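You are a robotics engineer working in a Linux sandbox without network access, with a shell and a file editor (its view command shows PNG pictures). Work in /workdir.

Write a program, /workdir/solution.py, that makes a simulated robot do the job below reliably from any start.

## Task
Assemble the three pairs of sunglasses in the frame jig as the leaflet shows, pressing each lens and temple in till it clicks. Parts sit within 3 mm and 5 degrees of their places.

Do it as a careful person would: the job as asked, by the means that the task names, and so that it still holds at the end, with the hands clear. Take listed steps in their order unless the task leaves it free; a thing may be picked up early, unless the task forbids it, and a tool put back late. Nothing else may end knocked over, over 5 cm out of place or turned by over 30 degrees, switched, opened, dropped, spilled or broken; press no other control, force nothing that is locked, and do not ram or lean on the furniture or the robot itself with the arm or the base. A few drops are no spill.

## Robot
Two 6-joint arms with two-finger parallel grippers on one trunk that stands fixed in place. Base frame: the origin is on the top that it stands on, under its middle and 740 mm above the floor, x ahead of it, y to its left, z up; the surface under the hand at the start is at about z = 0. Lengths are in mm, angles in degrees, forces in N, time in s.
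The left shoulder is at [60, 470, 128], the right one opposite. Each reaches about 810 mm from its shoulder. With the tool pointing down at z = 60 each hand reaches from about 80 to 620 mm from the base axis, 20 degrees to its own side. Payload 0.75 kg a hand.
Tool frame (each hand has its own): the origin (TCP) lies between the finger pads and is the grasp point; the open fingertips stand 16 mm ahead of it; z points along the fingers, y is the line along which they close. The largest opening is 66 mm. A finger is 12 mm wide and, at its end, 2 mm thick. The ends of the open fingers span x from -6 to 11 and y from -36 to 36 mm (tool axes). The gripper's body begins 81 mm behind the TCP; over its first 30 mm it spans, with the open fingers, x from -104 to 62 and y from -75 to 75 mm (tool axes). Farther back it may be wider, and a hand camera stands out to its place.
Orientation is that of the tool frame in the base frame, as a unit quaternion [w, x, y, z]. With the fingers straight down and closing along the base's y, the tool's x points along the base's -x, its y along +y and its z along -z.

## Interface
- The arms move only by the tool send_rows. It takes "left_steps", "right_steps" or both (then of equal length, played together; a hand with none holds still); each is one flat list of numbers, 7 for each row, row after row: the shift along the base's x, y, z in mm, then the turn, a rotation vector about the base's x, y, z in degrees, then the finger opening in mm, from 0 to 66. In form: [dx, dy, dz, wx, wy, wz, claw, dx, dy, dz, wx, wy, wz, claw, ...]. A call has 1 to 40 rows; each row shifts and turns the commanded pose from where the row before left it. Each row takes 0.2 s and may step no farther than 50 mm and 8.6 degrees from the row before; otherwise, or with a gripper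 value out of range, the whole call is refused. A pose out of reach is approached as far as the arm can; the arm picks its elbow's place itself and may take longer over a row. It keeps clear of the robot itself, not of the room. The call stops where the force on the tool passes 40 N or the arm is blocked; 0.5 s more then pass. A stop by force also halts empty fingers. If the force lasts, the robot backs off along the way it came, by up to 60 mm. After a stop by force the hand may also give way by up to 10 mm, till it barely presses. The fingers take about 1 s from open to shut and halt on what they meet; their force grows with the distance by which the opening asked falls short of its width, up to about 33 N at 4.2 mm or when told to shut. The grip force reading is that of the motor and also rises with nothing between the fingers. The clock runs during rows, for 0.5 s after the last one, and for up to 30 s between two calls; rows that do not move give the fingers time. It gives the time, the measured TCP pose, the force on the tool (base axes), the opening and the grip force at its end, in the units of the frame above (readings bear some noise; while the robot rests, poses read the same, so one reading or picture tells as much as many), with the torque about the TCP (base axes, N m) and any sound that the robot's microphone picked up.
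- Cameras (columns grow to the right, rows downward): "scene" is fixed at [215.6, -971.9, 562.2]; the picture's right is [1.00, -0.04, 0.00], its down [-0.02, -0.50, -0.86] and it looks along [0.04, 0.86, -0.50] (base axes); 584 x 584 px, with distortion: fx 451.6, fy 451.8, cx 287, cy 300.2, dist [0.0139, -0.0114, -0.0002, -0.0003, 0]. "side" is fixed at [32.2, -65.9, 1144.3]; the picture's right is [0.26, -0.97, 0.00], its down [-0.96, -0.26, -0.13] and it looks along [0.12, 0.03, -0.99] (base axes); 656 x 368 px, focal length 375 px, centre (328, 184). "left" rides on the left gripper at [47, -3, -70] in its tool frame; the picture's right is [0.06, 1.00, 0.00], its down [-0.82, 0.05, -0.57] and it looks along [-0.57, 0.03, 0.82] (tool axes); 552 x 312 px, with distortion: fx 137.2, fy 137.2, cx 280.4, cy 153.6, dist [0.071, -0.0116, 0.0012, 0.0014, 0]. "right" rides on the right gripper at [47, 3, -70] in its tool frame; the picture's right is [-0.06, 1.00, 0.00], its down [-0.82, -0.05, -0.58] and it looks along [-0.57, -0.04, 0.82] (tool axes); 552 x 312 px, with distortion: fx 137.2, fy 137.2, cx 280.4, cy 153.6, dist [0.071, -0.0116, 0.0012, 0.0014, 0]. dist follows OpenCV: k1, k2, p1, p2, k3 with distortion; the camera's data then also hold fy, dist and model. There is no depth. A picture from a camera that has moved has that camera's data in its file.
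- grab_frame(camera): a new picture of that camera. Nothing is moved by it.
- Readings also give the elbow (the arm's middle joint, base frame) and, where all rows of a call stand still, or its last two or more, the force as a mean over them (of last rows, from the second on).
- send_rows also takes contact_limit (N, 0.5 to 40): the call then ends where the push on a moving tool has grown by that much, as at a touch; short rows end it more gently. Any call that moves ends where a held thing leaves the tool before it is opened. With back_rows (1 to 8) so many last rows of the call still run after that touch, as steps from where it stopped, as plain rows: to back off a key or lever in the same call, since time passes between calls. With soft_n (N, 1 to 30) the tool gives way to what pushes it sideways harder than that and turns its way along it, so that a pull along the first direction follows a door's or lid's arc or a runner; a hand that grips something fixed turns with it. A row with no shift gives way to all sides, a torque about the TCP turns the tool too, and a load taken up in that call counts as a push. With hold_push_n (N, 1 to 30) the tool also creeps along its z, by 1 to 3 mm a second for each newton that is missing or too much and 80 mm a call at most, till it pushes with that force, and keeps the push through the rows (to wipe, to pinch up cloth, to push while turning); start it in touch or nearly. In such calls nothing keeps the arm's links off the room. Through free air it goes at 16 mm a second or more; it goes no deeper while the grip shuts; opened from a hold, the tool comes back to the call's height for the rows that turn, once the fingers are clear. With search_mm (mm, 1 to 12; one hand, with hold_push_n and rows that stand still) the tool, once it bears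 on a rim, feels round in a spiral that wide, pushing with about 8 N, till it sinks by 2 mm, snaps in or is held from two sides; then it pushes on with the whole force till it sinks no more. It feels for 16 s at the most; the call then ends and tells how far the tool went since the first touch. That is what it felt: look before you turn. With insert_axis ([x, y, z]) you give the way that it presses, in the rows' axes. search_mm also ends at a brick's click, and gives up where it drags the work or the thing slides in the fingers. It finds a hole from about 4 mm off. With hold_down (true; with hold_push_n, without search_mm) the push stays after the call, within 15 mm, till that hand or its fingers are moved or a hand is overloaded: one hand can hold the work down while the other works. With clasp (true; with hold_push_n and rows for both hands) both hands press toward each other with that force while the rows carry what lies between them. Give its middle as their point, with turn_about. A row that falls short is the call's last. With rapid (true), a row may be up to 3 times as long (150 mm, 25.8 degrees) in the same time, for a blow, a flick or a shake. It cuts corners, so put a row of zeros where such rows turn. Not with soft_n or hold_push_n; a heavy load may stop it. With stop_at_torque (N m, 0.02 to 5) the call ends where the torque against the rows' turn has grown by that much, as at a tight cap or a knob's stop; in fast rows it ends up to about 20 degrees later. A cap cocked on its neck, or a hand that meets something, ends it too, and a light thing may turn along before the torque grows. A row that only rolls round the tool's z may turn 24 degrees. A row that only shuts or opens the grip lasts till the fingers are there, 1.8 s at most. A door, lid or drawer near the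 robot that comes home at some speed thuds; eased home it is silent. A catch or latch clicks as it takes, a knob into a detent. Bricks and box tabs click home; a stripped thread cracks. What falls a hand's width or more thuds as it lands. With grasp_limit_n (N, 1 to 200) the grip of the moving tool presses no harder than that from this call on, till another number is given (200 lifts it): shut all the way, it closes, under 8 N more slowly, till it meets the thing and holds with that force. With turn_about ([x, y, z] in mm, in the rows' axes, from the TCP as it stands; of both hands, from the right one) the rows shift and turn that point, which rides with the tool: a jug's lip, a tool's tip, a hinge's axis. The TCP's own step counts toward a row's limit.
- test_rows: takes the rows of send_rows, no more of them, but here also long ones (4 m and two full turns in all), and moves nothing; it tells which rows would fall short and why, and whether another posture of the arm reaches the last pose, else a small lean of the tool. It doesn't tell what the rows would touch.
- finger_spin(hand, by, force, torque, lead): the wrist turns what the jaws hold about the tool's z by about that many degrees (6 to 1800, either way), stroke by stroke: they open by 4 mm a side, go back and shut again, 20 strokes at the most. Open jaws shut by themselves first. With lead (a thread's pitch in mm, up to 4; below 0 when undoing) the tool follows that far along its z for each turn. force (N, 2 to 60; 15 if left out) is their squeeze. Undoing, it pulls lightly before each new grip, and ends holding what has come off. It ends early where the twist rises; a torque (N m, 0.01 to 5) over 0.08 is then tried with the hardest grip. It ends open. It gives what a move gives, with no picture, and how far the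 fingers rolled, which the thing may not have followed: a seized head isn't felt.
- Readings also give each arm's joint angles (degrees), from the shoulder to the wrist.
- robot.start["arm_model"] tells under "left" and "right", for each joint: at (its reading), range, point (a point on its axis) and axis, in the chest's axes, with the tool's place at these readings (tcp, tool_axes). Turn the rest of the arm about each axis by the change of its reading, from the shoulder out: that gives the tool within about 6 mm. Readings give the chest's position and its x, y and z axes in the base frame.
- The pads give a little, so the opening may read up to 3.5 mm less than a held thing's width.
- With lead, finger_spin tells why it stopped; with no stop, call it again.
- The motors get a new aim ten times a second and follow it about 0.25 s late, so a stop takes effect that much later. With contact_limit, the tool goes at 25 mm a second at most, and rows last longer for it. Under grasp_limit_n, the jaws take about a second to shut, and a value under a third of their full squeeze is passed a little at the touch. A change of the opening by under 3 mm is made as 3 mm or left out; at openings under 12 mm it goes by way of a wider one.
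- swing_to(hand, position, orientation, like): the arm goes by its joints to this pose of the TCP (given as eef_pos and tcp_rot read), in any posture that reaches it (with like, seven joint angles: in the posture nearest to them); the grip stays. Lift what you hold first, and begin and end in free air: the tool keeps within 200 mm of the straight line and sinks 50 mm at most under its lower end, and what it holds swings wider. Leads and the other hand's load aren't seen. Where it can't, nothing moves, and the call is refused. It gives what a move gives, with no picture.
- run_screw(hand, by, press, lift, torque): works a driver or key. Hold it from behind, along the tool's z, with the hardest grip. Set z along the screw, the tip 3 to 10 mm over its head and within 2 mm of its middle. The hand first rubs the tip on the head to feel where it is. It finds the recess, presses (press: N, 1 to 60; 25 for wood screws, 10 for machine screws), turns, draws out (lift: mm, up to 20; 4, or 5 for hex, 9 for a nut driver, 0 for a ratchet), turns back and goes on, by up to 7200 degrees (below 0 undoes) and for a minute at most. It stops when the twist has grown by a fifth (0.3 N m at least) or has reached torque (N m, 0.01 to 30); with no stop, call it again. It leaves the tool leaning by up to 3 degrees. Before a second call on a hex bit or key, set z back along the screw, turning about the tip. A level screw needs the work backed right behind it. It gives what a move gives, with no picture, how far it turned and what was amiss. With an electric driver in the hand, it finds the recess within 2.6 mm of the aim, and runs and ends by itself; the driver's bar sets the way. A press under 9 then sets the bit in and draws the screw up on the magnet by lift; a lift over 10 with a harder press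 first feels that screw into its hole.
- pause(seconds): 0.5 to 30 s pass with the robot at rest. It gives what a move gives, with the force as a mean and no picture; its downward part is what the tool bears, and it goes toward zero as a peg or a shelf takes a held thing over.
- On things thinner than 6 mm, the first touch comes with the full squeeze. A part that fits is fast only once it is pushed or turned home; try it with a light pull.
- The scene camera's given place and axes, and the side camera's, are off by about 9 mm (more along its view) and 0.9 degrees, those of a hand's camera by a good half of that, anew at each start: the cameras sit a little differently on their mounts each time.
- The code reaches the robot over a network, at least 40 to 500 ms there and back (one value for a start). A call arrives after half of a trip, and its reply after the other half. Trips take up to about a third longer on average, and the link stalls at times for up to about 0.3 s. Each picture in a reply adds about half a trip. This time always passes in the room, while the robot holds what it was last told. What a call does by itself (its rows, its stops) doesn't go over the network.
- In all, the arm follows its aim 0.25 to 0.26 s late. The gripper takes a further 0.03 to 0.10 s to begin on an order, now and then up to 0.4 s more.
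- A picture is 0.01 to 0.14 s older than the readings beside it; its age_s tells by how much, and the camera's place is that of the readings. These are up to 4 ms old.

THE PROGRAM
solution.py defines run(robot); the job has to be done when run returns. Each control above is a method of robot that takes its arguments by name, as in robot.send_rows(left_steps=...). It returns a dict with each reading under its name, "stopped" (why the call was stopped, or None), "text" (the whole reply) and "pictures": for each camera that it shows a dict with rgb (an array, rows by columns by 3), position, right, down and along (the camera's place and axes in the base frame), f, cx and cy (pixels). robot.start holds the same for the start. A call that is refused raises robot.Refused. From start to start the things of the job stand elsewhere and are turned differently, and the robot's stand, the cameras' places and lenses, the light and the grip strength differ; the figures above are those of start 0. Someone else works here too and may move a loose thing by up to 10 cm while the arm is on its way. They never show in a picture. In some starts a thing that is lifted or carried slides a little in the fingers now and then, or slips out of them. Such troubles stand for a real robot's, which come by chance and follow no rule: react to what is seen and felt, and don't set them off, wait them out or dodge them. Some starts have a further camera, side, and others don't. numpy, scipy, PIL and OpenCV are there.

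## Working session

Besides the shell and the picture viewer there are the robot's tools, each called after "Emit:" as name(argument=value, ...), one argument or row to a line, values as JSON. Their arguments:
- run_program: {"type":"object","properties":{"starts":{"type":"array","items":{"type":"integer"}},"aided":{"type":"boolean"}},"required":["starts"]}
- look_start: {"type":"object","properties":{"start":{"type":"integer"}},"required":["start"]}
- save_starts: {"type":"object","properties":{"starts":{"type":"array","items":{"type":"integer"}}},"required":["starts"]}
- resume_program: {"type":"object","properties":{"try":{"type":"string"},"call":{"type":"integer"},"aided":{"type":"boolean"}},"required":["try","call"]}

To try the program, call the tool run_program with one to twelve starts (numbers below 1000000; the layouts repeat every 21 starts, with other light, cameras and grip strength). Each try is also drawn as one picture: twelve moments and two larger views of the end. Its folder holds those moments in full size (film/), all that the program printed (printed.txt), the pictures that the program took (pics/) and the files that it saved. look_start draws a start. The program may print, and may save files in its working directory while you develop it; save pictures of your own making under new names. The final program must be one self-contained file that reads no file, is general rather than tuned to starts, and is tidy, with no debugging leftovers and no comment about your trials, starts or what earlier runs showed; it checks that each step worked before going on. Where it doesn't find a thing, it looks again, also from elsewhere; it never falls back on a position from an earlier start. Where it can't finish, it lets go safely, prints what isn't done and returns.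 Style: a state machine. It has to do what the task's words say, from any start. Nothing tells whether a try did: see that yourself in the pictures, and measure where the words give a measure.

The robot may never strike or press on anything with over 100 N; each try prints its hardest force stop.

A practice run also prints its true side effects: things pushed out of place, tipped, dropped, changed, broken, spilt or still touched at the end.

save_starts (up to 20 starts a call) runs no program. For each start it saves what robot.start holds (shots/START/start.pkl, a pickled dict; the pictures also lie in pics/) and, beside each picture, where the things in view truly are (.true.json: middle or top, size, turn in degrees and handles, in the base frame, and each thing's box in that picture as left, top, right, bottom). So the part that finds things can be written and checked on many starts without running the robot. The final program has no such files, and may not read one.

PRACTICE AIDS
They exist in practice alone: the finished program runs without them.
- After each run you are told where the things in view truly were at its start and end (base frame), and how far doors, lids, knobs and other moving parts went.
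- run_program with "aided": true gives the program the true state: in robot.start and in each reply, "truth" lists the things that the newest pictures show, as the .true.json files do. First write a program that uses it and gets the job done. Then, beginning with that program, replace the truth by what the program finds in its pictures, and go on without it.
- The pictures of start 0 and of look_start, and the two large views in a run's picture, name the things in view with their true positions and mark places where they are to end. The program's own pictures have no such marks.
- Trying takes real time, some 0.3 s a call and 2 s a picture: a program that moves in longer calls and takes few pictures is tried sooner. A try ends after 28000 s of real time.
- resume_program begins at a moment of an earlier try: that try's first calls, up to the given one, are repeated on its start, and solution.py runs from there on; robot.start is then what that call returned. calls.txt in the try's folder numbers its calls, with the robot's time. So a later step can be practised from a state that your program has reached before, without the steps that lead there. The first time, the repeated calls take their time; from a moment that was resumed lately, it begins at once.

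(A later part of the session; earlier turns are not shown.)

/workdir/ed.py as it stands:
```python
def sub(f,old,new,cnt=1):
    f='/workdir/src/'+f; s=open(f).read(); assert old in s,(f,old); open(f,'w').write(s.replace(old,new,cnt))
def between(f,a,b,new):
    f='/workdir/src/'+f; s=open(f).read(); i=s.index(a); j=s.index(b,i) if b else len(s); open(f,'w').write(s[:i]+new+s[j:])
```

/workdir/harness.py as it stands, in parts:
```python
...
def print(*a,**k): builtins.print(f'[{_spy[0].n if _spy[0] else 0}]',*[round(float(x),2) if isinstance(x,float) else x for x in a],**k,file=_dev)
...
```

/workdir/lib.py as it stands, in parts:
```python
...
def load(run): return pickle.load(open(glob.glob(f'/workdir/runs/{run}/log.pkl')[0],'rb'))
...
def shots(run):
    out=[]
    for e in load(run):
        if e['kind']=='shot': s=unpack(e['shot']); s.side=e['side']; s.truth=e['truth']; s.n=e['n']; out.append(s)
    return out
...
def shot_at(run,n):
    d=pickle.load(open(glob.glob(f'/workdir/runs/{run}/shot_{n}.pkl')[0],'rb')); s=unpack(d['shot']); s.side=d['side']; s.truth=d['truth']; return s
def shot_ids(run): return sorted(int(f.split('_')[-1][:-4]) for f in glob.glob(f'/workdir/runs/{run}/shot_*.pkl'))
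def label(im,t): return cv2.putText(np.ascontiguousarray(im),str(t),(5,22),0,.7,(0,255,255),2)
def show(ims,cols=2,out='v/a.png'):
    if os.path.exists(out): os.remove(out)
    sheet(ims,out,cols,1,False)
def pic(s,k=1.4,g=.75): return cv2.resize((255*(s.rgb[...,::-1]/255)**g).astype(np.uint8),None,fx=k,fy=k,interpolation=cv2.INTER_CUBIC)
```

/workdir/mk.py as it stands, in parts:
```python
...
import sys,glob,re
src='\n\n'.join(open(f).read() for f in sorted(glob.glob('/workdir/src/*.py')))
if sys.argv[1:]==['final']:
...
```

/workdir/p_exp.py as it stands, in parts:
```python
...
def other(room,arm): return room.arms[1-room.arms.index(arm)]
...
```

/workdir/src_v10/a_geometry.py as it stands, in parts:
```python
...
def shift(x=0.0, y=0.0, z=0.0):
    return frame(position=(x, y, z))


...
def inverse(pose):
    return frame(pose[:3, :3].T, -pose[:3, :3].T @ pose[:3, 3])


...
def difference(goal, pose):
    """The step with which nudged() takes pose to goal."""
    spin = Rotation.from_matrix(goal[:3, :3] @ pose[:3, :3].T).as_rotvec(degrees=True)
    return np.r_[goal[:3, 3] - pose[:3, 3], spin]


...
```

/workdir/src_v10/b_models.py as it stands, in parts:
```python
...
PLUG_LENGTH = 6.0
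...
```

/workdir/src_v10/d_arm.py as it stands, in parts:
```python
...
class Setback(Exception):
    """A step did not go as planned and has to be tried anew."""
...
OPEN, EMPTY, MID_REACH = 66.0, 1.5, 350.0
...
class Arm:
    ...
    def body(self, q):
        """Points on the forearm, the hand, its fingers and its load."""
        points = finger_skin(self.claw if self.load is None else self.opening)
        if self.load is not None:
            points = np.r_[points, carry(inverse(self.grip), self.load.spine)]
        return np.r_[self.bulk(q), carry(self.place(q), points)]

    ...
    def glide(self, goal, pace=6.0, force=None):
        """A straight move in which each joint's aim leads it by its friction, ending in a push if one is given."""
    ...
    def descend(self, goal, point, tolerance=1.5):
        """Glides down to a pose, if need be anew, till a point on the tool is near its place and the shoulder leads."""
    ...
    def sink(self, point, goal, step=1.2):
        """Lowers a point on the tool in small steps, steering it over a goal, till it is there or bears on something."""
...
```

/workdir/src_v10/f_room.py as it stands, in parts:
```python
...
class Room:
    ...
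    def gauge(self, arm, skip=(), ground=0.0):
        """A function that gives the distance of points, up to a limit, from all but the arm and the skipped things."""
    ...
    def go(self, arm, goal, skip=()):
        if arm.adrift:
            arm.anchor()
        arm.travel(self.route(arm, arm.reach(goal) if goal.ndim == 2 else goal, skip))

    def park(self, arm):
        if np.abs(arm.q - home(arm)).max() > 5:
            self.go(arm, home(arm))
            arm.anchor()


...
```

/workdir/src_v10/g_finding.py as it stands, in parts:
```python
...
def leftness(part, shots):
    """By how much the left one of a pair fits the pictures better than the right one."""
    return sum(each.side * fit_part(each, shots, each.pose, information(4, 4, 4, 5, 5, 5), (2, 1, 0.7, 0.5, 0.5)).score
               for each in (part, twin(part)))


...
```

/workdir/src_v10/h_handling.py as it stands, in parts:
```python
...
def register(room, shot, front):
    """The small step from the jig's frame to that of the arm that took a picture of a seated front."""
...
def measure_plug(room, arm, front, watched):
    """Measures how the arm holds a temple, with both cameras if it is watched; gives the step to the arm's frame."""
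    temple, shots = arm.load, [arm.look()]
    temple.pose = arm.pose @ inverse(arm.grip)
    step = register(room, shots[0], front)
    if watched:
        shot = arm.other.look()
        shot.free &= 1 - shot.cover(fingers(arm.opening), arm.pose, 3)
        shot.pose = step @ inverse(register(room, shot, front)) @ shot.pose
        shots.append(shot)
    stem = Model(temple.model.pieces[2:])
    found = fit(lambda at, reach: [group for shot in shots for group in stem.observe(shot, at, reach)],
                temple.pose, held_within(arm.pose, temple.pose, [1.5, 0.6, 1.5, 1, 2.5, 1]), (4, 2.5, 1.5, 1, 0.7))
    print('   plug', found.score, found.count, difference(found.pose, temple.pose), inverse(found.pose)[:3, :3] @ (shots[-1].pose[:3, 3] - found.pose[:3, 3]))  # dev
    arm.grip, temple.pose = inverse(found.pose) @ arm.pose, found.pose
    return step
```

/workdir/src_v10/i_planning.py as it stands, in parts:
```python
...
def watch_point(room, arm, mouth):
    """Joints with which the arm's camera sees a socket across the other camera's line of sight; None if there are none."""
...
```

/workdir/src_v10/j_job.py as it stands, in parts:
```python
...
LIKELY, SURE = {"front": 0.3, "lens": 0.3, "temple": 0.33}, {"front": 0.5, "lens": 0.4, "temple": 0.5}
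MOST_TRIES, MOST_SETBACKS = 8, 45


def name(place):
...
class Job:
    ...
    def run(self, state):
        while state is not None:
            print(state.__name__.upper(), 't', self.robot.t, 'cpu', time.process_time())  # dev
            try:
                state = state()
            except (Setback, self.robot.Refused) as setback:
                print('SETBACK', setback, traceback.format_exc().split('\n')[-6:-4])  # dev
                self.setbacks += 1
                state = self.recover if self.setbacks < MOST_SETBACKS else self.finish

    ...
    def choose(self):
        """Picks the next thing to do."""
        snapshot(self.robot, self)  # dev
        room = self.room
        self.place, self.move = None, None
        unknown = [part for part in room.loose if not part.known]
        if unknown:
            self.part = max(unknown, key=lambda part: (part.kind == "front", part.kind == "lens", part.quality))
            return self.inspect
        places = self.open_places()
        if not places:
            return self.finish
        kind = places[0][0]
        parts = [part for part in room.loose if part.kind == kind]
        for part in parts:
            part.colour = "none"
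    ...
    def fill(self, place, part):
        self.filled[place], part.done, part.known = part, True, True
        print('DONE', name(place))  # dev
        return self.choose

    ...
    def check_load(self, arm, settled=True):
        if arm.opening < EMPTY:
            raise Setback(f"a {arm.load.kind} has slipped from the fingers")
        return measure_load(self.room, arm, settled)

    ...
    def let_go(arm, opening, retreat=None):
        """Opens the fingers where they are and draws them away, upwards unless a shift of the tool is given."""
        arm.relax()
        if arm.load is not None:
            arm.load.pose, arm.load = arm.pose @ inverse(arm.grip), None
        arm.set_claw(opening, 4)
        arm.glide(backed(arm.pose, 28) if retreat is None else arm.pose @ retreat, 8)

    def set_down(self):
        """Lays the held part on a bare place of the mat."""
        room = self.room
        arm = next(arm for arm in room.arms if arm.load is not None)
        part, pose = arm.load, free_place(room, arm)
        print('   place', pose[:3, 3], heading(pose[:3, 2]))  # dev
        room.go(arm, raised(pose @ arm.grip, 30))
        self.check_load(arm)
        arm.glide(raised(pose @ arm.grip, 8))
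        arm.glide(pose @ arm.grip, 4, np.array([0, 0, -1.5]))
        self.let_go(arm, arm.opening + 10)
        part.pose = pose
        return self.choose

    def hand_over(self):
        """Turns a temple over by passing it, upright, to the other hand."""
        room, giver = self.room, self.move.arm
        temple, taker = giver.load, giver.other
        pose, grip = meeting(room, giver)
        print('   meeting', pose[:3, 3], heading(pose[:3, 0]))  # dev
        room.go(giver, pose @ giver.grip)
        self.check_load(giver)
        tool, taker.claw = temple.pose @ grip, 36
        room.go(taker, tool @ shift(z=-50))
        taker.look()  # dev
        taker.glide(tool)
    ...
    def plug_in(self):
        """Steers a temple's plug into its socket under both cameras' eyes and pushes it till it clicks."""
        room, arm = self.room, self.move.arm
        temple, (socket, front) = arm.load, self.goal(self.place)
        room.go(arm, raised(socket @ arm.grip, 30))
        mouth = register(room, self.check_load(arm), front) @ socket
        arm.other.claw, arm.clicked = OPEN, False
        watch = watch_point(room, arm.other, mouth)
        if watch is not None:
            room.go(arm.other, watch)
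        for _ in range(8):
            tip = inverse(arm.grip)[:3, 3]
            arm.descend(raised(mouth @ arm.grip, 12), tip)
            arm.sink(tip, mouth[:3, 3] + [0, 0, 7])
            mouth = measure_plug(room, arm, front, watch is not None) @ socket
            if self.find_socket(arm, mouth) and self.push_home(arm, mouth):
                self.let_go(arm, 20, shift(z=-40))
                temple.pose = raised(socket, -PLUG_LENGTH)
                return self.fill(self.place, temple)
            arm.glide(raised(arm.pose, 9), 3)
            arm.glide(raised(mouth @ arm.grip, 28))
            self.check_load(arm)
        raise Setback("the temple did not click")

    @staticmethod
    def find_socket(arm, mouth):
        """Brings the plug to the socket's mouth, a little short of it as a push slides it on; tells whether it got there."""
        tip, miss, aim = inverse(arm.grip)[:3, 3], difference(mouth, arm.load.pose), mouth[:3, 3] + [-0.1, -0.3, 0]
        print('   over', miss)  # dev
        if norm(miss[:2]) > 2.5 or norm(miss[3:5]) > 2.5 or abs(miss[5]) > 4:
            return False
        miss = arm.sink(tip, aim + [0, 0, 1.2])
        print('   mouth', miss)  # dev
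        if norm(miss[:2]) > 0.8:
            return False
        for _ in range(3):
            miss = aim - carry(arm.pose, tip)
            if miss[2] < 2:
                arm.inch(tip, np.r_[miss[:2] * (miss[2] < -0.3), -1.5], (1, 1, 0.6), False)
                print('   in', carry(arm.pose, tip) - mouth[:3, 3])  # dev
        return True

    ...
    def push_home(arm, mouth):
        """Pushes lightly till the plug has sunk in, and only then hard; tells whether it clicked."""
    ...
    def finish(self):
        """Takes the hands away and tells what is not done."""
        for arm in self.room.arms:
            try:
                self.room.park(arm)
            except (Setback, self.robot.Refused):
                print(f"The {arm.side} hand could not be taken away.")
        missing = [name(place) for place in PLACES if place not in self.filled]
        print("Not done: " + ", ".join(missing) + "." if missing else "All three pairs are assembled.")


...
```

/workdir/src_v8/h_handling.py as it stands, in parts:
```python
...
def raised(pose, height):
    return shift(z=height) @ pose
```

```bash
cd /workdir && cat > /tmp/e6.py <<'EOF'
import sys; sys.path.insert(0,'/workdir')
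from ed import *
sub('h_handling.py','''    arm.grip, temple.pose = inverse(found.pose) @ arm.pose, found.pose
    return step''','''    arm.grip, temple.pose = inverse(found.pose) @ arm.pose, found.pose
    temple.leftness += 3 * leftness(temple, shots[1:])
    return step''')
between('j_job.py','''        mouth = register(room, self.check_load(arm), front) @ socket
''','''            arm.glide(raised(arm.pose, 9), 3)''','''        self.check_load(arm)
        arm.other.claw, arm.clicked = OPEN, False
        mouth, watch = socket, watch_point(room, arm.other, socket)
        if watch is not None:
            room.go(arm.other, watch)
        for aside in PLUG_AIMS:
            tip = inverse(arm.grip)[:3, 3]
            arm.descend(raised(mouth @ arm.grip, 12), tip)
            arm.sink(tip, mouth[:3, 3] + [0, 0, 7])
            mouth = measure_plug(room, arm, front, watch is not None) @ socket
            print('   leftness', temple.leftness)  # dev
            if watch is not None and temple.leftness * temple.side < 0:
                raise Setback("the temple belongs to the other side")
            if self.find_socket(arm, mouth, mouth[:3, 3] + [*aside, 0]) and self.push_home(arm, mouth):
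                self.let_go(arm, 20, shift(z=-40))
                temple.pose = raised(socket, -PLUG_LENGTH)
                return self.fill(self.place, temple)
''')
between('j_job.py','''    def find_socket(arm, mouth):''','''        print('   over', miss)''','''    def find_socket(arm, mouth, aim):
        """Brings the plug to an aim in the socket's mouth and starts it in; tells whether it got there."""
        tip, miss = inverse(arm.grip)[:3, 3], difference(mouth, arm.load.pose)
''')
sub('j_job.py','''MOST_TRIES, MOST_SETBACKS = 8, 45
''','''MOST_TRIES, MOST_SETBACKS = 8, 45
PLUG_AIMS = [(-0.1, -0.4), (-0.1, -0.4), (-0.3, -0.8), (0.2, -0.7), (-0.5, -0.4), (0, 0), (-0.4, -1.1), (0.4, -0.2)]
''')
sub('j_job.py','''                state = self.recover if self.setbacks < MOST_SETBACKS else self.finish''','''                state = self.recover if self.setbacks < MOST_SETBACKS + 5 else self.finish''')
sub('j_job.py','''        self.place, self.move = None, None
''','''        self.place, self.move = None, None
        if self.setbacks >= MOST_SETBACKS:
            return self.finish
''')
between('j_job.py','''        """Takes the hands away and tells what is not done."""''','''        missing = [name''','''        """Lets go of what could not be laid down, takes the hands away, and tells what is not done."""
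        for arm in self.room.arms:
            try:
                if arm.load is not None:
                    below = self.room.gauge(arm)(arm.body(arm.q)).min()
                    while below > 3:
                        arm.glide(raised(arm.pose, -below))
                        below = self.room.gauge(arm)(arm.body(arm.q)).min()
                    self.let_go(arm, arm.opening + 10)
                self.room.park(arm)
            except (Setback, self.robot.Refused):
                print(f"The {arm.side} hand could not be taken away.")
''')
EOF
python /tmp/e6.py && echo "globals()['MOST_SETBACKS']=10" > hook.py && python mk.py
```

```text
(no output)
```

Emit:
run_program(
  starts=[27,32,34,39,21,22],
  aided=true,
)

```text
start 27: the program ran to its end; ended at 622 s after 343 calls; force stops 0; side effects: none; picture: runs/038_start27/film.png
truly, at the start (base frame, mm): black sunglass front middle [376.0, 14.0, 18.0], turned 58.0 degrees; brown sunglass front middle [363.0, 322.0, 23.0], turned 101.0 degrees; red sunglass front middle [202.0, 273.0, 6.0], turned 121.0 degrees; green left-hand lens middle [430.0, -143.0, 25.0], turned -90.0 degrees; green right-hand lens middle [430.0, -217.0, 25.0], turned -90.0 degrees; orange left-hand lens middle [278.0, -143.0, 25.0], turned -90.0 degrees; orange right-hand lens middle [278.0, -217.0, 25.0], turned -90.0 degrees; grey left-hand lens middle [354.0, -143.0, 25.0], turned -90.0 degrees; grey right-hand lens middle [354.0, -217.0, 25.0], turned -90.0 degrees; black left-hand plug-in temple middle [170.0, -191.0, 4.0], turned 175.0 degrees; black right-hand plug-in temple middle [454.0, -418.0, 3.0], turned -148.0 degrees; brown left-hand plug-in temple middle [282.0, -417.0, 5.0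], turned 9.0 degrees; brown right-hand plug-in temple middle [520.0, -269.0, 2.0], turned 30.0 degrees; red left-hand plug-in temple middle [539.0, -265.0, 5.0], turned -29.0 degrees; red right-hand plug-in temple middle [205.0, -348.0, 5.0], turned 64.0 degrees; lens rest middle [355.0, -180.0, 12.0], turned -90.0 degrees
truly, at the end (base frame, mm): black sunglass front middle [275.0, 20.0, 18.0], turned -90.0 degrees; brown sunglass front middle [355.0, 19.0, 18.0], turned -90.0 degrees; red sunglass front middle [435.0, 20.0, 18.0], turned -90.0 degrees; green left-hand lens middle [430.0, -143.0, 25.0], turned -90.0 degrees; green right-hand lens middle [430.0, -217.0, 25.0], turned -90.0 degrees; orange left-hand lens middle [354.0, 54.0, 17.0], turned -90.0 degrees; orange right-hand lens middle [278.0, -217.0, 25.0], turned -90.0 degrees; grey left-hand lens middle [434.0, 54.0, 15.0], turned -90.0 degrees; grey right-hand lens middle [354.0, -217.0, 25.0], turned -90.0 degrees; black left-hand plug-in temple middle [170.0, -191.0, 4.0], turned 175.0 degrees; black right-hand plug-in temple middle [454.0, -418.0, 3.0], turned -148.0 degrees; brown left-hand plug-in temple middle [282.0, -417.0, 5.0], turned 9.0 degrees; brown right-hand plug-in temple middle [520.0, -269.0, 2.0], turned 30.0 degrees; red left-hand plug-in temple middle [539.0, -265.0, 5.0], turned -29.0 degrees; red right-hand plug-in temple middle [205.0, -348.0, 5.0], turned 64.0 degrees; front rest middle [360.0, 262.0, 9.0], turned -75.0 degrees
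filled 4 setbacks 15 t 621.5

start 32: the program ran to its end; ended at 1611 s after 924 calls; force stops 0; side effects: none; picture: runs/038_start32/film.png
truly, at the start (base frame, mm): black sunglass front middle [134.0, 172.0, 6.0], turned -56.0 degrees; brown sunglass front middle [363.0, 168.0, 18.0], turned -159.0 degrees; red sunglass front middle [358.0, 62.0, 18.0], turned 170.0 degrees; green left-hand lens middle [430.0, -143.0, 25.0], turned -90.0 degrees; green right-hand lens middle [430.0, -217.0, 25.0], turned -90.0 degrees; orange left-hand lens middle [278.0, -143.0, 25.0], turned -90.0 degrees; orange right-hand lens middle [278.0, -217.0, 25.0], turned -90.0 degrees; grey left-hand lens middle [354.0, -143.0, 25.0], turned -90.0 degrees; grey right-hand lens middle [354.0, -217.0, 25.0], turned -90.0 degrees; black left-hand plug-in temple middle [426.0, -393.0, 4.0], turned -100.0 degrees; black right-hand plug-in temple middle [513.0, -407.0, 4.0], turned -129.0 degrees; brown left-hand plug-in temple middle [141.0, -112.0, 4.0], turned -28.0 degrees; brown right-hand plug-in temple middle [142.0, -268.0, 3.0], turned -58.0 degrees; red left-hand plug-in temple middle [326.0, -456.0, 4.0], turned 79.0 degrees; red right-hand plug-in temple middle [486.0, -301.0, 7.0], turned -2.0 degrees; cotton mop middle [415.0, 490.0, 9.0], turned -90.0 degrees
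truly, at the end (base frame, mm): black sunglass front middle [276.0, 20.0, 18.0], turned -90.0 degrees; brown sunglass front middle [355.0, 20.0, 18.0], turned -90.0 degrees; red sunglass front middle [435.0, 19.0, 18.0], turned -90.0 degrees; green left-hand lens middle [275.0, 54.0, 15.0], turned -90.0 degrees; green right-hand lens middle [275.0, -15.0, 15.0], turned -90.0 degrees; orange left-hand lens middle [354.0, 55.0, 15.0], turned -90.0 degrees; orange right-hand lens middle [354.0, -15.0, 15.0], turned -90.0 degrees; grey left-hand lens middle [434.0, 54.0, 15.0], turned -90.0 degrees; grey right-hand lens middle [434.0, -15.0, 15.0], turned -90.0 degrees; black left-hand plug-in temple middle [270.0, 80.0, 92.0], turned -92.0 degrees; black right-hand plug-in temple middle [271.0, -41.0, 92.0], turned -89.0 degrees; brown left-hand plug-in temple middle [350.0, 80.0, 92.0], turned -89.0 degrees; brown right-hand plug-in temple middle [350.0, -40.0, 92.0], turned -91.0 degrees; red left-hand plug-in temple middle [430.0, 80.0, 92.0], turned -92.0 degrees; red right-hand plug-in temple middle [430.0, -41.0, 92.0], turned -90.0 degrees; temple holder middle [375.0, -322.0, 17.0], turned -90.0 degrees
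filled 15 setbacks 3 t 1610.7

start 34: the program ran to its end; ended at 1843 s after 959 calls; force stops 0; side effects: none; picture: runs/038_start34/film.png
truly, at the start (base frame, mm): black sunglass front middle [475.0, 343.0, 17.0], turned 21.0 degrees; brown sunglass front middle [350.0, 21.0, 18.0], turned 17.0 degrees; red sunglass front middle [261.0, 323.0, 23.0], turned -65.0 degrees; green left-hand lens middle [411.0, -132.0, 25.0], turned -90.0 degrees; green right-hand lens middle [411.0, -206.0, 25.0], turned -90.0 degrees; orange left-hand lens middle [259.0, -132.0, 25.0], turned -90.0 degrees; orange right-hand lens middle [259.0, -205.0, 25.0], turned -90.0 degrees; grey left-hand lens middle [335.0, -132.0, 25.0], turned -90.0 degrees; grey right-hand lens middle [335.0, -206.0, 25.0], turned -90.0 degrees; black left-hand plug-in temple middle [494.0, 22.0, 11.0], turned 15.0 degrees; black right-hand plug-in temple middle [536.0, -304.0, 3.0], turned -149.0 degrees; brown left-hand plug-in temple middle [536.0, -380.0, 6.0], turned 42.0 degrees; brown right-hand plug-in temple middle [517.0, -145.0, 3.0], turned 151.0 degrees; red left-hand plug-in temple middle [372.0, -409.0, 4.0], turned 32.0 degrees; red right-hand plug-in temple middle [309.0, -412.0, 3.0], turned 42.0 degrees; lens rest middle [336.0, -169.0, 12.0], turned -90.0 degrees
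truly, at the end (base frame, mm): black sunglass front middle [275.0, 19.0, 18.0], turned -90.0 degrees; brown sunglass front middle [356.0, 20.0, 18.0], turned -90.0 degrees; red sunglass front middle [435.0, 20.0, 18.0], turned -90.0 degrees; green left-hand lens middle [274.0, 54.0, 15.0], turned -91.0 degrees; green right-hand lens middle [274.0, -15.0, 15.0], turned -90.0 degrees; orange left-hand lens middle [355.0, 55.0, 15.0], turned -90.0 degrees; orange right-hand lens middle [355.0, -15.0, 15.0], turned -90.0 degrees; grey left-hand lens middle [434.0, 54.0, 15.0], turned -90.0 degrees; grey right-hand lens middle [434.0, -15.0, 15.0], turned -90.0 degrees; black left-hand plug-in temple middle [270.0, 80.0, 92.0], turned -91.0 degrees; black right-hand plug-in temple middle [270.0, -41.0, 92.0], turned -90.0 degrees; brown left-hand plug-in temple middle [351.0, 81.0, 92.0], turned -91.0 degrees; brown right-hand plug-in temple middle [351.0, -40.0, 92.0], turned -91.0 degrees; red left-hand plug-in temple middle [430.0, 80.0, 92.0], turned -92.0 degrees; red right-hand plug-in temple middle [430.0, -41.0, 92.0], turned -89.0 degrees; temple holder middle [326.0, -328.0, 17.0], turned -98.0 degrees
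filled 15 setbacks 3 t 1843.1

start 39: the program ran to its end; ended at 2154 s after 1210 calls; force stops 1, the hardest at 40 N; side effects: none; picture: runs/038_start39/film.png
truly, at the start (base frame, mm): black sunglass front middle [230.0, 160.0, 21.0], turned -176.0 degrees; brown sunglass front middle [307.0, -10.0, 18.0], turned 48.0 degrees; red sunglass front middle [439.0, 5.0, 22.0], turned -90.0 degrees; green left-hand lens middle [418.0, -204.0, 25.0], turned -90.0 degrees; green right-hand lens middle [419.0, -278.0, 25.0], turned -90.0 degrees; orange left-hand lens middle [266.0, -205.0, 25.0], turned -90.0 degrees; orange right-hand lens middle [267.0, -279.0, 25.0], turned -90.0 degrees; grey left-hand lens middle [342.0, -205.0, 25.0], turned -90.0 degrees; grey right-hand lens middle [343.0, -278.0, 25.0], turned -90.0 degrees; black left-hand plug-in temple middle [354.0, -133.0, 4.0], turned 58.0 degrees; black right-hand plug-in temple middle [517.0, -310.0, 6.0], turned -121.0 degrees; brown left-hand plug-in temple middle [476.0, -108.0, 4.0], turned 138.0 degrees; brown right-hand plug-in temple middle [286.0, -487.0, 3.0], turned 25.0 degrees; red left-hand plug-in temple middle [193.0, -249.0, 4.0], turned -26.0 degrees; red right-hand plug-in temple middle [435.0, -401.0, 3.0], turned -48.0 degrees; cotton mop middle [415.0, 440.0, 9.0], turned -90.0 degrees
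truly, at the end (base frame, mm): black sunglass front middle [275.0, -31.0, 18.0], turned -90.0 degrees; brown sunglass front middle [356.0, -29.0, 18.0], turned -90.0 degrees; red sunglass front middle [436.0, -29.0, 18.0], turned -90.0 degrees; green left-hand lens middle [274.0, 4.0, 17.0], turned -89.0 degrees; green right-hand lens middle [274.0, -65.0, 15.0], turned -90.0 degrees; orange left-hand lens middle [355.0, 5.0, 15.0], turned -90.0 degrees; orange right-hand lens middle [355.0, -64.0, 15.0], turned -90.0 degrees; grey left-hand lens middle [435.0, 5.0, 15.0], turned -91.0 degrees; grey right-hand lens middle [435.0, -64.0, 15.0], turned -90.0 degrees; black left-hand plug-in temple middle [270.0, 30.0, 92.0], turned -92.0 degrees; black right-hand plug-in temple middle [271.0, -90.0, 92.0], turned -91.0 degrees; brown left-hand plug-in temple middle [351.0, 31.0, 92.0], turned -92.0 degrees; brown right-hand plug-in temple middle [351.0, -90.0, 92.0], turned -90.0 degrees; red left-hand plug-in temple middle [431.0, 31.0, 92.0], turned -91.0 degrees; red right-hand plug-in temple middle [431.0, -90.0, 92.0], turned -91.0 degrees; temple holder middle [321.0, -387.0, 17.0], turned -93.0 degrees
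filled 14 setbacks 1 t 2154.2

start 21: the program ran to its end; ended at 1761 s after 979 calls; force stops 0; side effects: none; picture: runs/038_start21/film.png
truly, at the start (base frame, mm): black sunglass front middle [256.0, 337.0, 16.0], turned 17.0 degrees; brown sunglass front middle [348.0, -28.0, 22.0], turned 28.0 degrees; red sunglass front middle [319.0, 95.0, 24.0], turned -21.0 degrees; green left-hand lens middle [430.0, -143.0, 25.0], turned -90.0 degrees; green right-hand lens middle [430.0, -217.0, 25.0], turned -90.0 degrees; orange left-hand lens middle [278.0, -143.0, 25.0], turned -90.0 degrees; orange right-hand lens middle [278.0, -217.0, 25.0], turned -90.0 degrees; grey left-hand lens middle [354.0, -143.0, 25.0], turned -90.0 degrees; grey right-hand lens middle [354.0, -217.0, 25.0], turned -90.0 degrees; black left-hand plug-in temple middle [110.0, -263.0, 4.0], turned -69.0 degrees; black right-hand plug-in temple middle [515.0, -427.0, 3.0], turned -87.0 degrees; brown left-hand plug-in temple middle [589.0, -312.0, 4.0], turned -61.0 degrees; brown right-hand plug-in temple middle [192.0, -120.0, 3.0], turned -80.0 degrees; red left-hand plug-in temple middle [267.0, -455.0, 4.0], turned -86.0 degrees; red right-hand plug-in temple middle [486.0, -351.0, 4.0], turned -19.0 degrees; front rest middle [336.0, 248.0, 9.0], turned -91.0 degrees
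truly, at the end (base frame, mm): black sunglass front middle [275.0, 20.0, 18.0], turned -90.0 degrees; brown sunglass front middle [355.0, 20.0, 18.0], turned -90.0 degrees; red sunglass front middle [436.0, 20.0, 18.0], turned -90.0 degrees; green left-hand lens middle [274.0, 54.0, 15.0], turned -90.0 degrees; green right-hand lens middle [275.0, -15.0, 15.0], turned -90.0 degrees; orange left-hand lens middle [354.0, 54.0, 15.0], turned -90.0 degrees; orange right-hand lens middle [354.0, -15.0, 15.0], turned -90.0 degrees; grey left-hand lens middle [435.0, 55.0, 15.0], turned -90.0 degrees; grey right-hand lens middle [435.0, -15.0, 15.0], turned -90.0 degrees; black left-hand plug-in temple middle [270.0, 80.0, 92.0], turned -92.0 degrees; black right-hand plug-in temple middle [271.0, -41.0, 92.0], turned -88.0 degrees; brown left-hand plug-in temple middle [350.0, 80.0, 92.0], turned -92.0 degrees; brown right-hand plug-in temple middle [351.0, -41.0, 92.0], turned -89.0 degrees; red left-hand plug-in temple middle [430.0, 81.0, 92.0], turned -91.0 degrees; red right-hand plug-in temple middle [431.0, -40.0, 92.0], turned -89.0 degrees; temple holder middle [375.0, -322.0, 17.0], turned -90.0 degrees
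filled 15 setbacks 1 t 1760.8

start 22: the program ran to its end; ended at 1596 s after 847 calls; force stops 0; side effects: none; picture: runs/038_start22/film.png
truly, at the start (base frame, mm): black sunglass front middle [201.0, 43.0, 6.0], turned -98.0 degrees; brown sunglass front middle [230.0, 237.0, 10.0], turned 113.0 degrees; red sunglass front middle [322.0, 81.0, 21.0], turned -89.0 degrees; green left-hand lens middle [430.0, -193.0, 25.0], turned -90.0 degrees; green right-hand lens middle [430.0, -267.0, 25.0], turned -90.0 degrees; orange left-hand lens middle [278.0, -193.0, 25.0], turned -90.0 degrees; orange right-hand lens middle [278.0, -267.0, 25.0], turned -90.0 degrees; grey left-hand lens middle [354.0, -193.0, 25.0], turned -90.0 degrees; grey right-hand lens middle [354.0, -267.0, 25.0], turned -90.0 degrees; black left-hand plug-in temple middle [288.0, -459.0, 4.0], turned 37.0 degrees; black right-hand plug-in temple middle [606.0, -361.0, 3.0], turned 133.0 degrees; brown left-hand plug-in temple middle [220.0, -390.0, 4.0], turned 110.0 degrees; brown right-hand plug-in temple middle [283.0, -483.0, 2.0], turned -93.0 degrees; red left-hand plug-in temple middle [231.0, -100.0, 7.0], turned -68.0 degrees; red right-hand plug-in temple middle [94.0, -134.0, 3.0], turned -56.0 degrees; lens rest middle [355.0, -230.0, 12.0], turned -90.0 degrees
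truly, at the end (base frame, mm): black sunglass front middle [276.0, -30.0, 18.0], turned -90.0 degrees; brown sunglass front middle [355.0, -30.0, 18.0], turned -90.0 degrees; red sunglass front middle [436.0, -30.0, 18.0], turned -90.0 degrees; green left-hand lens middle [275.0, 5.0, 15.0], turned -90.0 degrees; green right-hand lens middle [275.0, -65.0, 15.0], turned -91.0 degrees; orange left-hand lens middle [354.0, 4.0, 15.0], turned -90.0 degrees; orange right-hand lens middle [355.0, -65.0, 15.0], turned -90.0 degrees; grey left-hand lens middle [435.0, 5.0, 15.0], turned -90.0 degrees; grey right-hand lens middle [435.0, -64.0, 15.0], turned -91.0 degrees; black left-hand plug-in temple middle [271.0, 31.0, 92.0], turned -92.0 degrees; black right-hand plug-in temple middle [270.0, -91.0, 92.0], turned -87.0 degrees; brown left-hand plug-in temple middle [350.0, 30.0, 92.0], turned -91.0 degrees; brown right-hand plug-in temple middle [351.0, -90.0, 92.0], turned -90.0 degrees; red left-hand plug-in temple middle [431.0, 31.0, 92.0], turned -92.0 degrees; red right-hand plug-in temple middle [431.0, -90.0, 92.0], turned -88.0 degrees; temple holder middle [375.0, -372.0, 17.0], turned -90.0 degrees
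filled 15 setbacks 1 t 1595.7
```

```bash
cd /workdir && cat > sb.sh <<'EOF'
#!/bin/bash
for d in runs/$1_start*; do echo == $d $(tail -1 $d/printed.txt | cut -c1-60) attempts $(grep -c "   over" $d/dev.txt); grep -E "SETBACK|stopped|Traceback|left the tool" $d/dev.txt | sed "s/\[' .*//" | cut -c1-130 | uniq -c -f1 | sed 's/^ *//' ; done
EOF
chmod +x sb.sh; ./sb.sh 038
```

```text
== runs/038_start21 filled 15 setbacks 1 t 1760.8 attempts 15
1 [654]    >> t=1220.1 stopped in row 6 (right hand): the held thing left the tool; the commanded pose is now the measured one
1 [654] SETBACK the right arm was stopped on its way 
== runs/038_start22 filled 15 setbacks 1 t 1595.7 attempts 12
1 [239] SETBACK the fingers did not get hold of a front 
== runs/038_start27 filled 4 setbacks 15 t 621.5 attempts 0
15 [313] SETBACK the right arm cannot reach that far 
== runs/038_start32 filled 15 setbacks 3 t 1610.7 attempts 10
1 [332] SETBACK the right arm cannot reach that far 
1 [387] SETBACK a lens is no longer where it was 
1 [401] SETBACK the fingers did not get hold of a lens 
== runs/038_start34 filled 15 setbacks 3 t 1843.1 attempts 11
3 [477] SETBACK the fingers did not get hold of a temple 
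== runs/038_start39 filled 14 setbacks 1 t 2154.2 attempts 23
1 [365]    >> t=741.7 stopped in row 3 (right hand): the force on the tool passed its limit at 40 N (the readings are from after the
1 [367] SETBACK the lens did not click 
```

```bash
cd /workdir && rng(){ awk -F'[][]' -v a=$2 -v b=$3 '$2>=a && $2<=b' runs/$1/dev.txt | grep -vE "\] (CHOOSE|PLAN) " | cut -c1-${4:-200}; }; declare -f rng > rng.sh; rng 038_start27 296 313 | head -24; echo; rng 038_start32 318 402 | grep -vE " (descend|sunk|F) "; echo; rng 038_start39 340 385 | grep -vE " (descend) "
```

```text
[296]    descend [ 0.21 -0.09  0.82] [-0.01 -0.04 -0.14] 2.61
[302]    sunk [-0.6   0.66  0.63]
[302]    down [ 0.6  -0.66 -0.63] 16.92
[303]    shut 34.3
[305]    in hand 305 0.8 0.77 44 34.3 [-0.2  -0.05  0.05  1.23 -0.81  0.07]
[305] LAY_IN t 571.5 cpu 43.37
[307]    in hand 307 0.77 0.47 29 34.2 [ 1.03 -0.96  2.62 -0.64 -3.03  0.83]
[307]    front 307 0.78 154 [ 0.29 -0.2   0.4  -0.09 -0.01  0.1 ]
[308]    descend [ 0.18 -0.46  0.1 ] [0.08 0.02 0.16] 4.42
[313]    sunk [-0.89 -1.86  0.2 ]
[313] SETBACK the right arm cannot reach that far ['    path = np.array([self.q] + [self.reach(pose) for pose in poses])', '                                ~~~~~~~~~~^^^^^^']
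[313] RECOVER t 582.3 cpu 43.52

[319] DONE the brown pair's left lens
[319]    for the black pair's left lens : assemble black lens 1 [  76.08 -162.48   25.62] right cost 0.53 open 46.2 [-1.2  3.6 15.9] [ 0.  0. -1.] []
[319] PICK t 595.5 cpu 43.1
[321]    hover 321 0.85 51 [-0.16  0.71  0.07 -0.12 -0.19  0.47]
[329]    down [0.47 0.54 0.95] 17.3
[330]    shut 34.2
[332]    in hand 332 0.73 0.7 45 34.2 [ 0.9  -0.09 -4.91 -0.93 -9.15  2.2 ]
[332] LAY_IN t 612.7 cpu 43.52
[332] SETBACK the right arm cannot reach that far ['    arm.travel(self.route(arm, arm.reach(goal) if goal.ndim == 2 else goal, skip))', '                               ~~~~~~~~~^^^^^^']
[332] RECOVER t 612.7 cpu 43.52
[334] SET_DOWN t 615.9 cpu 43.54
[334]    place [-160.   -150.      6.54] 0.0
[336]    in hand 336 0.36 0.2 45 34.2 [-0.14 -0.07  2.9  -1.64  9.18 -0.5 ]
[341] INSPECT t 630.1 cpu 45.17
[345]    inspect black lens 1 [343, 345] 0.19 [-162.   -149.74    1.75] moved 6.49
[345] SEARCH t 636.2 cpu 47.25
[375] survey [347, 349, 351, 353, 355, 357, 359, 361, 365, 367, 369, 371, 373, 375]
[375]    spotted lens [(0.37, -161.0, -148.0, 2.0), (0.17, -235.0, -365.0, 17.0)]
[375] INSPECT t 678.1 cpu 53.16
[381]    inspect None lens 1 [379, 381] 0.23 [-162.84 -149.98    1.78] moved 3.3
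[381] INSPECT t 695.6 cpu 54.82
[385]    inspect None lens 1 [383, 385] 0.45 [-162.61 -150.09    1.99] moved 0.65
[385]    known 0.11 1.0 -1
[385]    for the black pair's left lens : assemble black lens 1 [-162.61 -150.09    1.99] right cost 0.53 open 46.2 [-1.2  3.6 15.9] [ 0.  0. -1.] []
[385] PICK t 702.7 cpu 55.39
[387]    hover 387 0.32 50 [ 0.1   0.61  0.31 -0.3  -0.1   0.2 ]
[387] SETBACK a lens is no longer where it was ['  File "solution.py", line 1709, in run', '    state = state()']
[387] RECOVER t 707.6 cpu 55.5
[389] INSPECT t 710.6 cpu 55.52
[393]    inspect black lens 1 [391, 393] 0.22 [-162.14 -149.97    1.22] moved 0.97
[393]    instead 0.36 [ -90.23 -121.93   20.8 ]
[393]    known 0.46 2.0 -1
[393]    for the black pair's left lens : assemble black lens 1 [ -90.23 -121.93   20.8 ] right cost 2.95 open 41.2 [-1.2   1.72 17.32] [ 0.    0.21 -0.98] []
[393] PICK t 716.8 cpu 57.61
[395]    hover 395 0.14 49 [-3.03  5.55 -1.09  0.02 -0.17 -0.09]
[397]    down [-0.9   2.01  3.43] -3.89
[398]    shut 0.0
[401] SETBACK the fingers did not get hold of a lens ['  File "solution.py", line 1709, in run', '    state = state()']
[401] RECOVER t 737.7 cpu 58.0

[340]    sunk [ 0.67  0.51 -0.15]
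[340]    down [-0.67 -0.51  0.15] 16.53
[341]    shut 34.2
[343]    in hand 343 0.75 0.66 35 34.2 [ 0.07 -0.24 -1.45 -0.56  0.26  1.16]
[343] LAY_IN t 705.7 cpu 44.02
[345]    in hand 345 0.98 0.98 29 34.2 [-0.39 -0.13  1.18  0.74  0.35 -0.63]
[345]    front 345 0.82 171 [ 0.8  -0.28 -0.38 -0.03  0.05 -0.16]
[351]    sunk [-0.38  0.52  0.07]
[351]    laid [ 0.38 -0.52  3.39 -0.46  0.31 -0.47]
[354] PRESS t 723.9 cpu 44.18
[359]    F 4 [-0.23 -0.18  2.38] [3.8, 8.0, 14.3] False
[360]    F 8 [-0.23 -0.28  2.38] [0.1, -1.8, 11.8] False
[361]    F 12 [-0.29 -0.31  2.28] [-0.2, -2.1, 14.6] False
[362]    F 16 [-0.32 -0.31  2.28] [4.8, 9.5, 23.4] False
[363]    F 20 [-0.4  -0.48  2.26] [1.7, 3.6, 20.9] False
[364]    F 24 [-0.61 -0.67  2.17] [4.3, 9.2, 28.3] False
[365]    >> t=741.7 stopped in row 3 (right hand): the force on the tool passed its limit at 40 N (the readings are from after the stop); the commanded pose is now the measured one
[367] SETBACK the lens did not click ['  File "solution.py", line 1709, in run', '    state = state()']
[367] RECOVER t 745.0 cpu 44.29
[369] INSPECT t 748.0 cpu 44.3
[374]    inspect black lens 1 [372, 374] 0.0 [-74.31  33.81  13.2 ] moved 7.62
[374] SEARCH t 755.9 cpu 45.4
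```

```bash
cd /workdir && . ./rng.sh; grep -n "JOINT_LOW\b.*=" src/a_geometry.py; grep -h " F .*True" runs/038_start39/dev.txt | cut -c1-90; rng 038_start39 374 420 | grep -E "spotted|inspect|known|for the"; rng 038_start32 402 450 | grep -E "spotted|inspect|known|for the|hover|DONE|instead"; cat > t61.py <<'EOF'
from lib import *
for run,n in (('038_start27',307),('038_start32',332),('038_start39',345)):
    s=shot_at(run,n); print(run,s.q.round(1))
ids=shot_ids('038_start39'); print([i for i in ids if 340<i<380])
s=shot_at('038_start39',355); print([t for t in s.truth if 'green left' in str(t) or 'black sunglass' in str(t)])
ims=[label(pic(shot_at(r,n),1.2),f'{r} {n}') for r,n in (('038_start39',355),('038_start39',372),('038_start32',332),('038_start32',343),('038_start32',385),('038_start32',387))]
show(ims)
EOF
python t61.py
```

```text
91:JOINT_LOW = np.array([-170, -98, 34, -165, 12, -168.0])
[273]    F 24 [-1.02  0.83  1.51] [1.8, 4.0, 21.4] True
[331]    F 16 [-0.01 -1.12 -0.04] [-3.7, -3.9, 16.1] True
[532]    F 8 [-2.01  0.77  0.66] [5.2, 5.5, 17.0] True
[581]    F 16 [-0.21 -0.77  1.57] [2.8, 4.9, 20.1] True
[614]    F 12 [-1.24 -0.74  1.3 ] [4.1, 6.8, 19.2] True
[676]    F 15 [ 0.22  0.34 -5.66 -0.48  0.9  -0.29] [4.3, 4.5, 15.6] 6.5 True
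[800]    F 12 [ 0.69 -1.41 -5.26 -0.91  0.53 -0.7 ] [1.0, 4.3, 9.9] 6.5 True
[854]    F 15 [ 0.09 -1.19 -5.73 -0.62  0.61 -0.69] [-2.3, 4.3, 18.5] 6.5 True
[1005]    F 15 [ 0.36 -0.63 -5.03 -1.88  0.53 -2.31] [0.0, 1.5, 16.2] 6.1 True
[1067]    F 12 [ 0.72 -0.28 -5.31 -0.81  0.04 -2.02] [0.9, -0.8, 19.4] 6.5 True
[1202]    F 15 [ 0.68 -3.49 -5.56 -0.87 -0.31 -2.71] [1.1, 3.8, 17.8] 6.5 True
[374]    inspect black lens 1 [372, 374] 0.0 [-74.31  33.81  13.2 ] moved 7.62
[404]    spotted lens [(0.23, -213.0, -397.0, -1.0), (0.21, -206.0, -415.0, 1.0)]
[407]    inspect black lens 1 [405, 407] 0.02 [ -90.6  -115.54    1.73] moved 24.51
[407]    instead 0.36 [-162.17 -149.02    1.35]
[411]    inspect black lens 1 [409, 411] 0.19 [-162.16 -149.63    1.92] moved 0.87
[411]    instead 0.31 [ -95.15 -116.63   17.68]
[415]    inspect black lens 1 [413, 415] 0.08 [ -90.07 -108.54   24.21] moved 19.52
[415]    instead 0.4 [-162.49 -148.99    1.52]
[415]    known 0.04 3.0 -1
[415]    for the black pair's left lens : assemble black lens 1 [-162.49 -148.99    1.52] right cost 0.53 open 46.2 [-1.2  3.6 15.9] [ 0.  0. -1.] []
[417]    hover 417 0.24 50 [-0.41  0.31  0.18 -0.12  0.04  0.01]
[441] DONE the black pair's left lens
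[441]    for the red pair's right lens : assemble red lens -1 [   0.61 -236.58   26.55] right cost 0.8 open 46.2 [-1.2   1.72 17.32] [ 0.    0.21 -0.98] []
[443]    hover 443 1.0 52 [ 0.49 -0.2  -0.61 -0.7   0.26 -0.34]
038_start27 [ 57.2  51.4  40.2  10.6  80.5 -29.3]
038_start32 [ 42.5  31.4  75.1  -1.   72.7 -47.2]
038_start39 [ 66.2  37.1  66.8   0.2  74.6 -23.5]
[343, 345, 355, 372, 374, 376, 378]
[{'name': 'black sunglass front', 'centre': [276.0, -30.0, 18.0], 'size': [141.0, 47.0, 12.0], 'yaw': -90.0, 'tilt': 0, 'foot_top_z': [12.0, 24.0]}, {'name': 'green left-hand lens', 'centre': [278.0, 3.0, 17.0], 'size': [46.0, 36.0, 3.0], 'yaw': -82.0, 'tilt': 11, 'foot_top_z': [11.0, 23.0]}]
```

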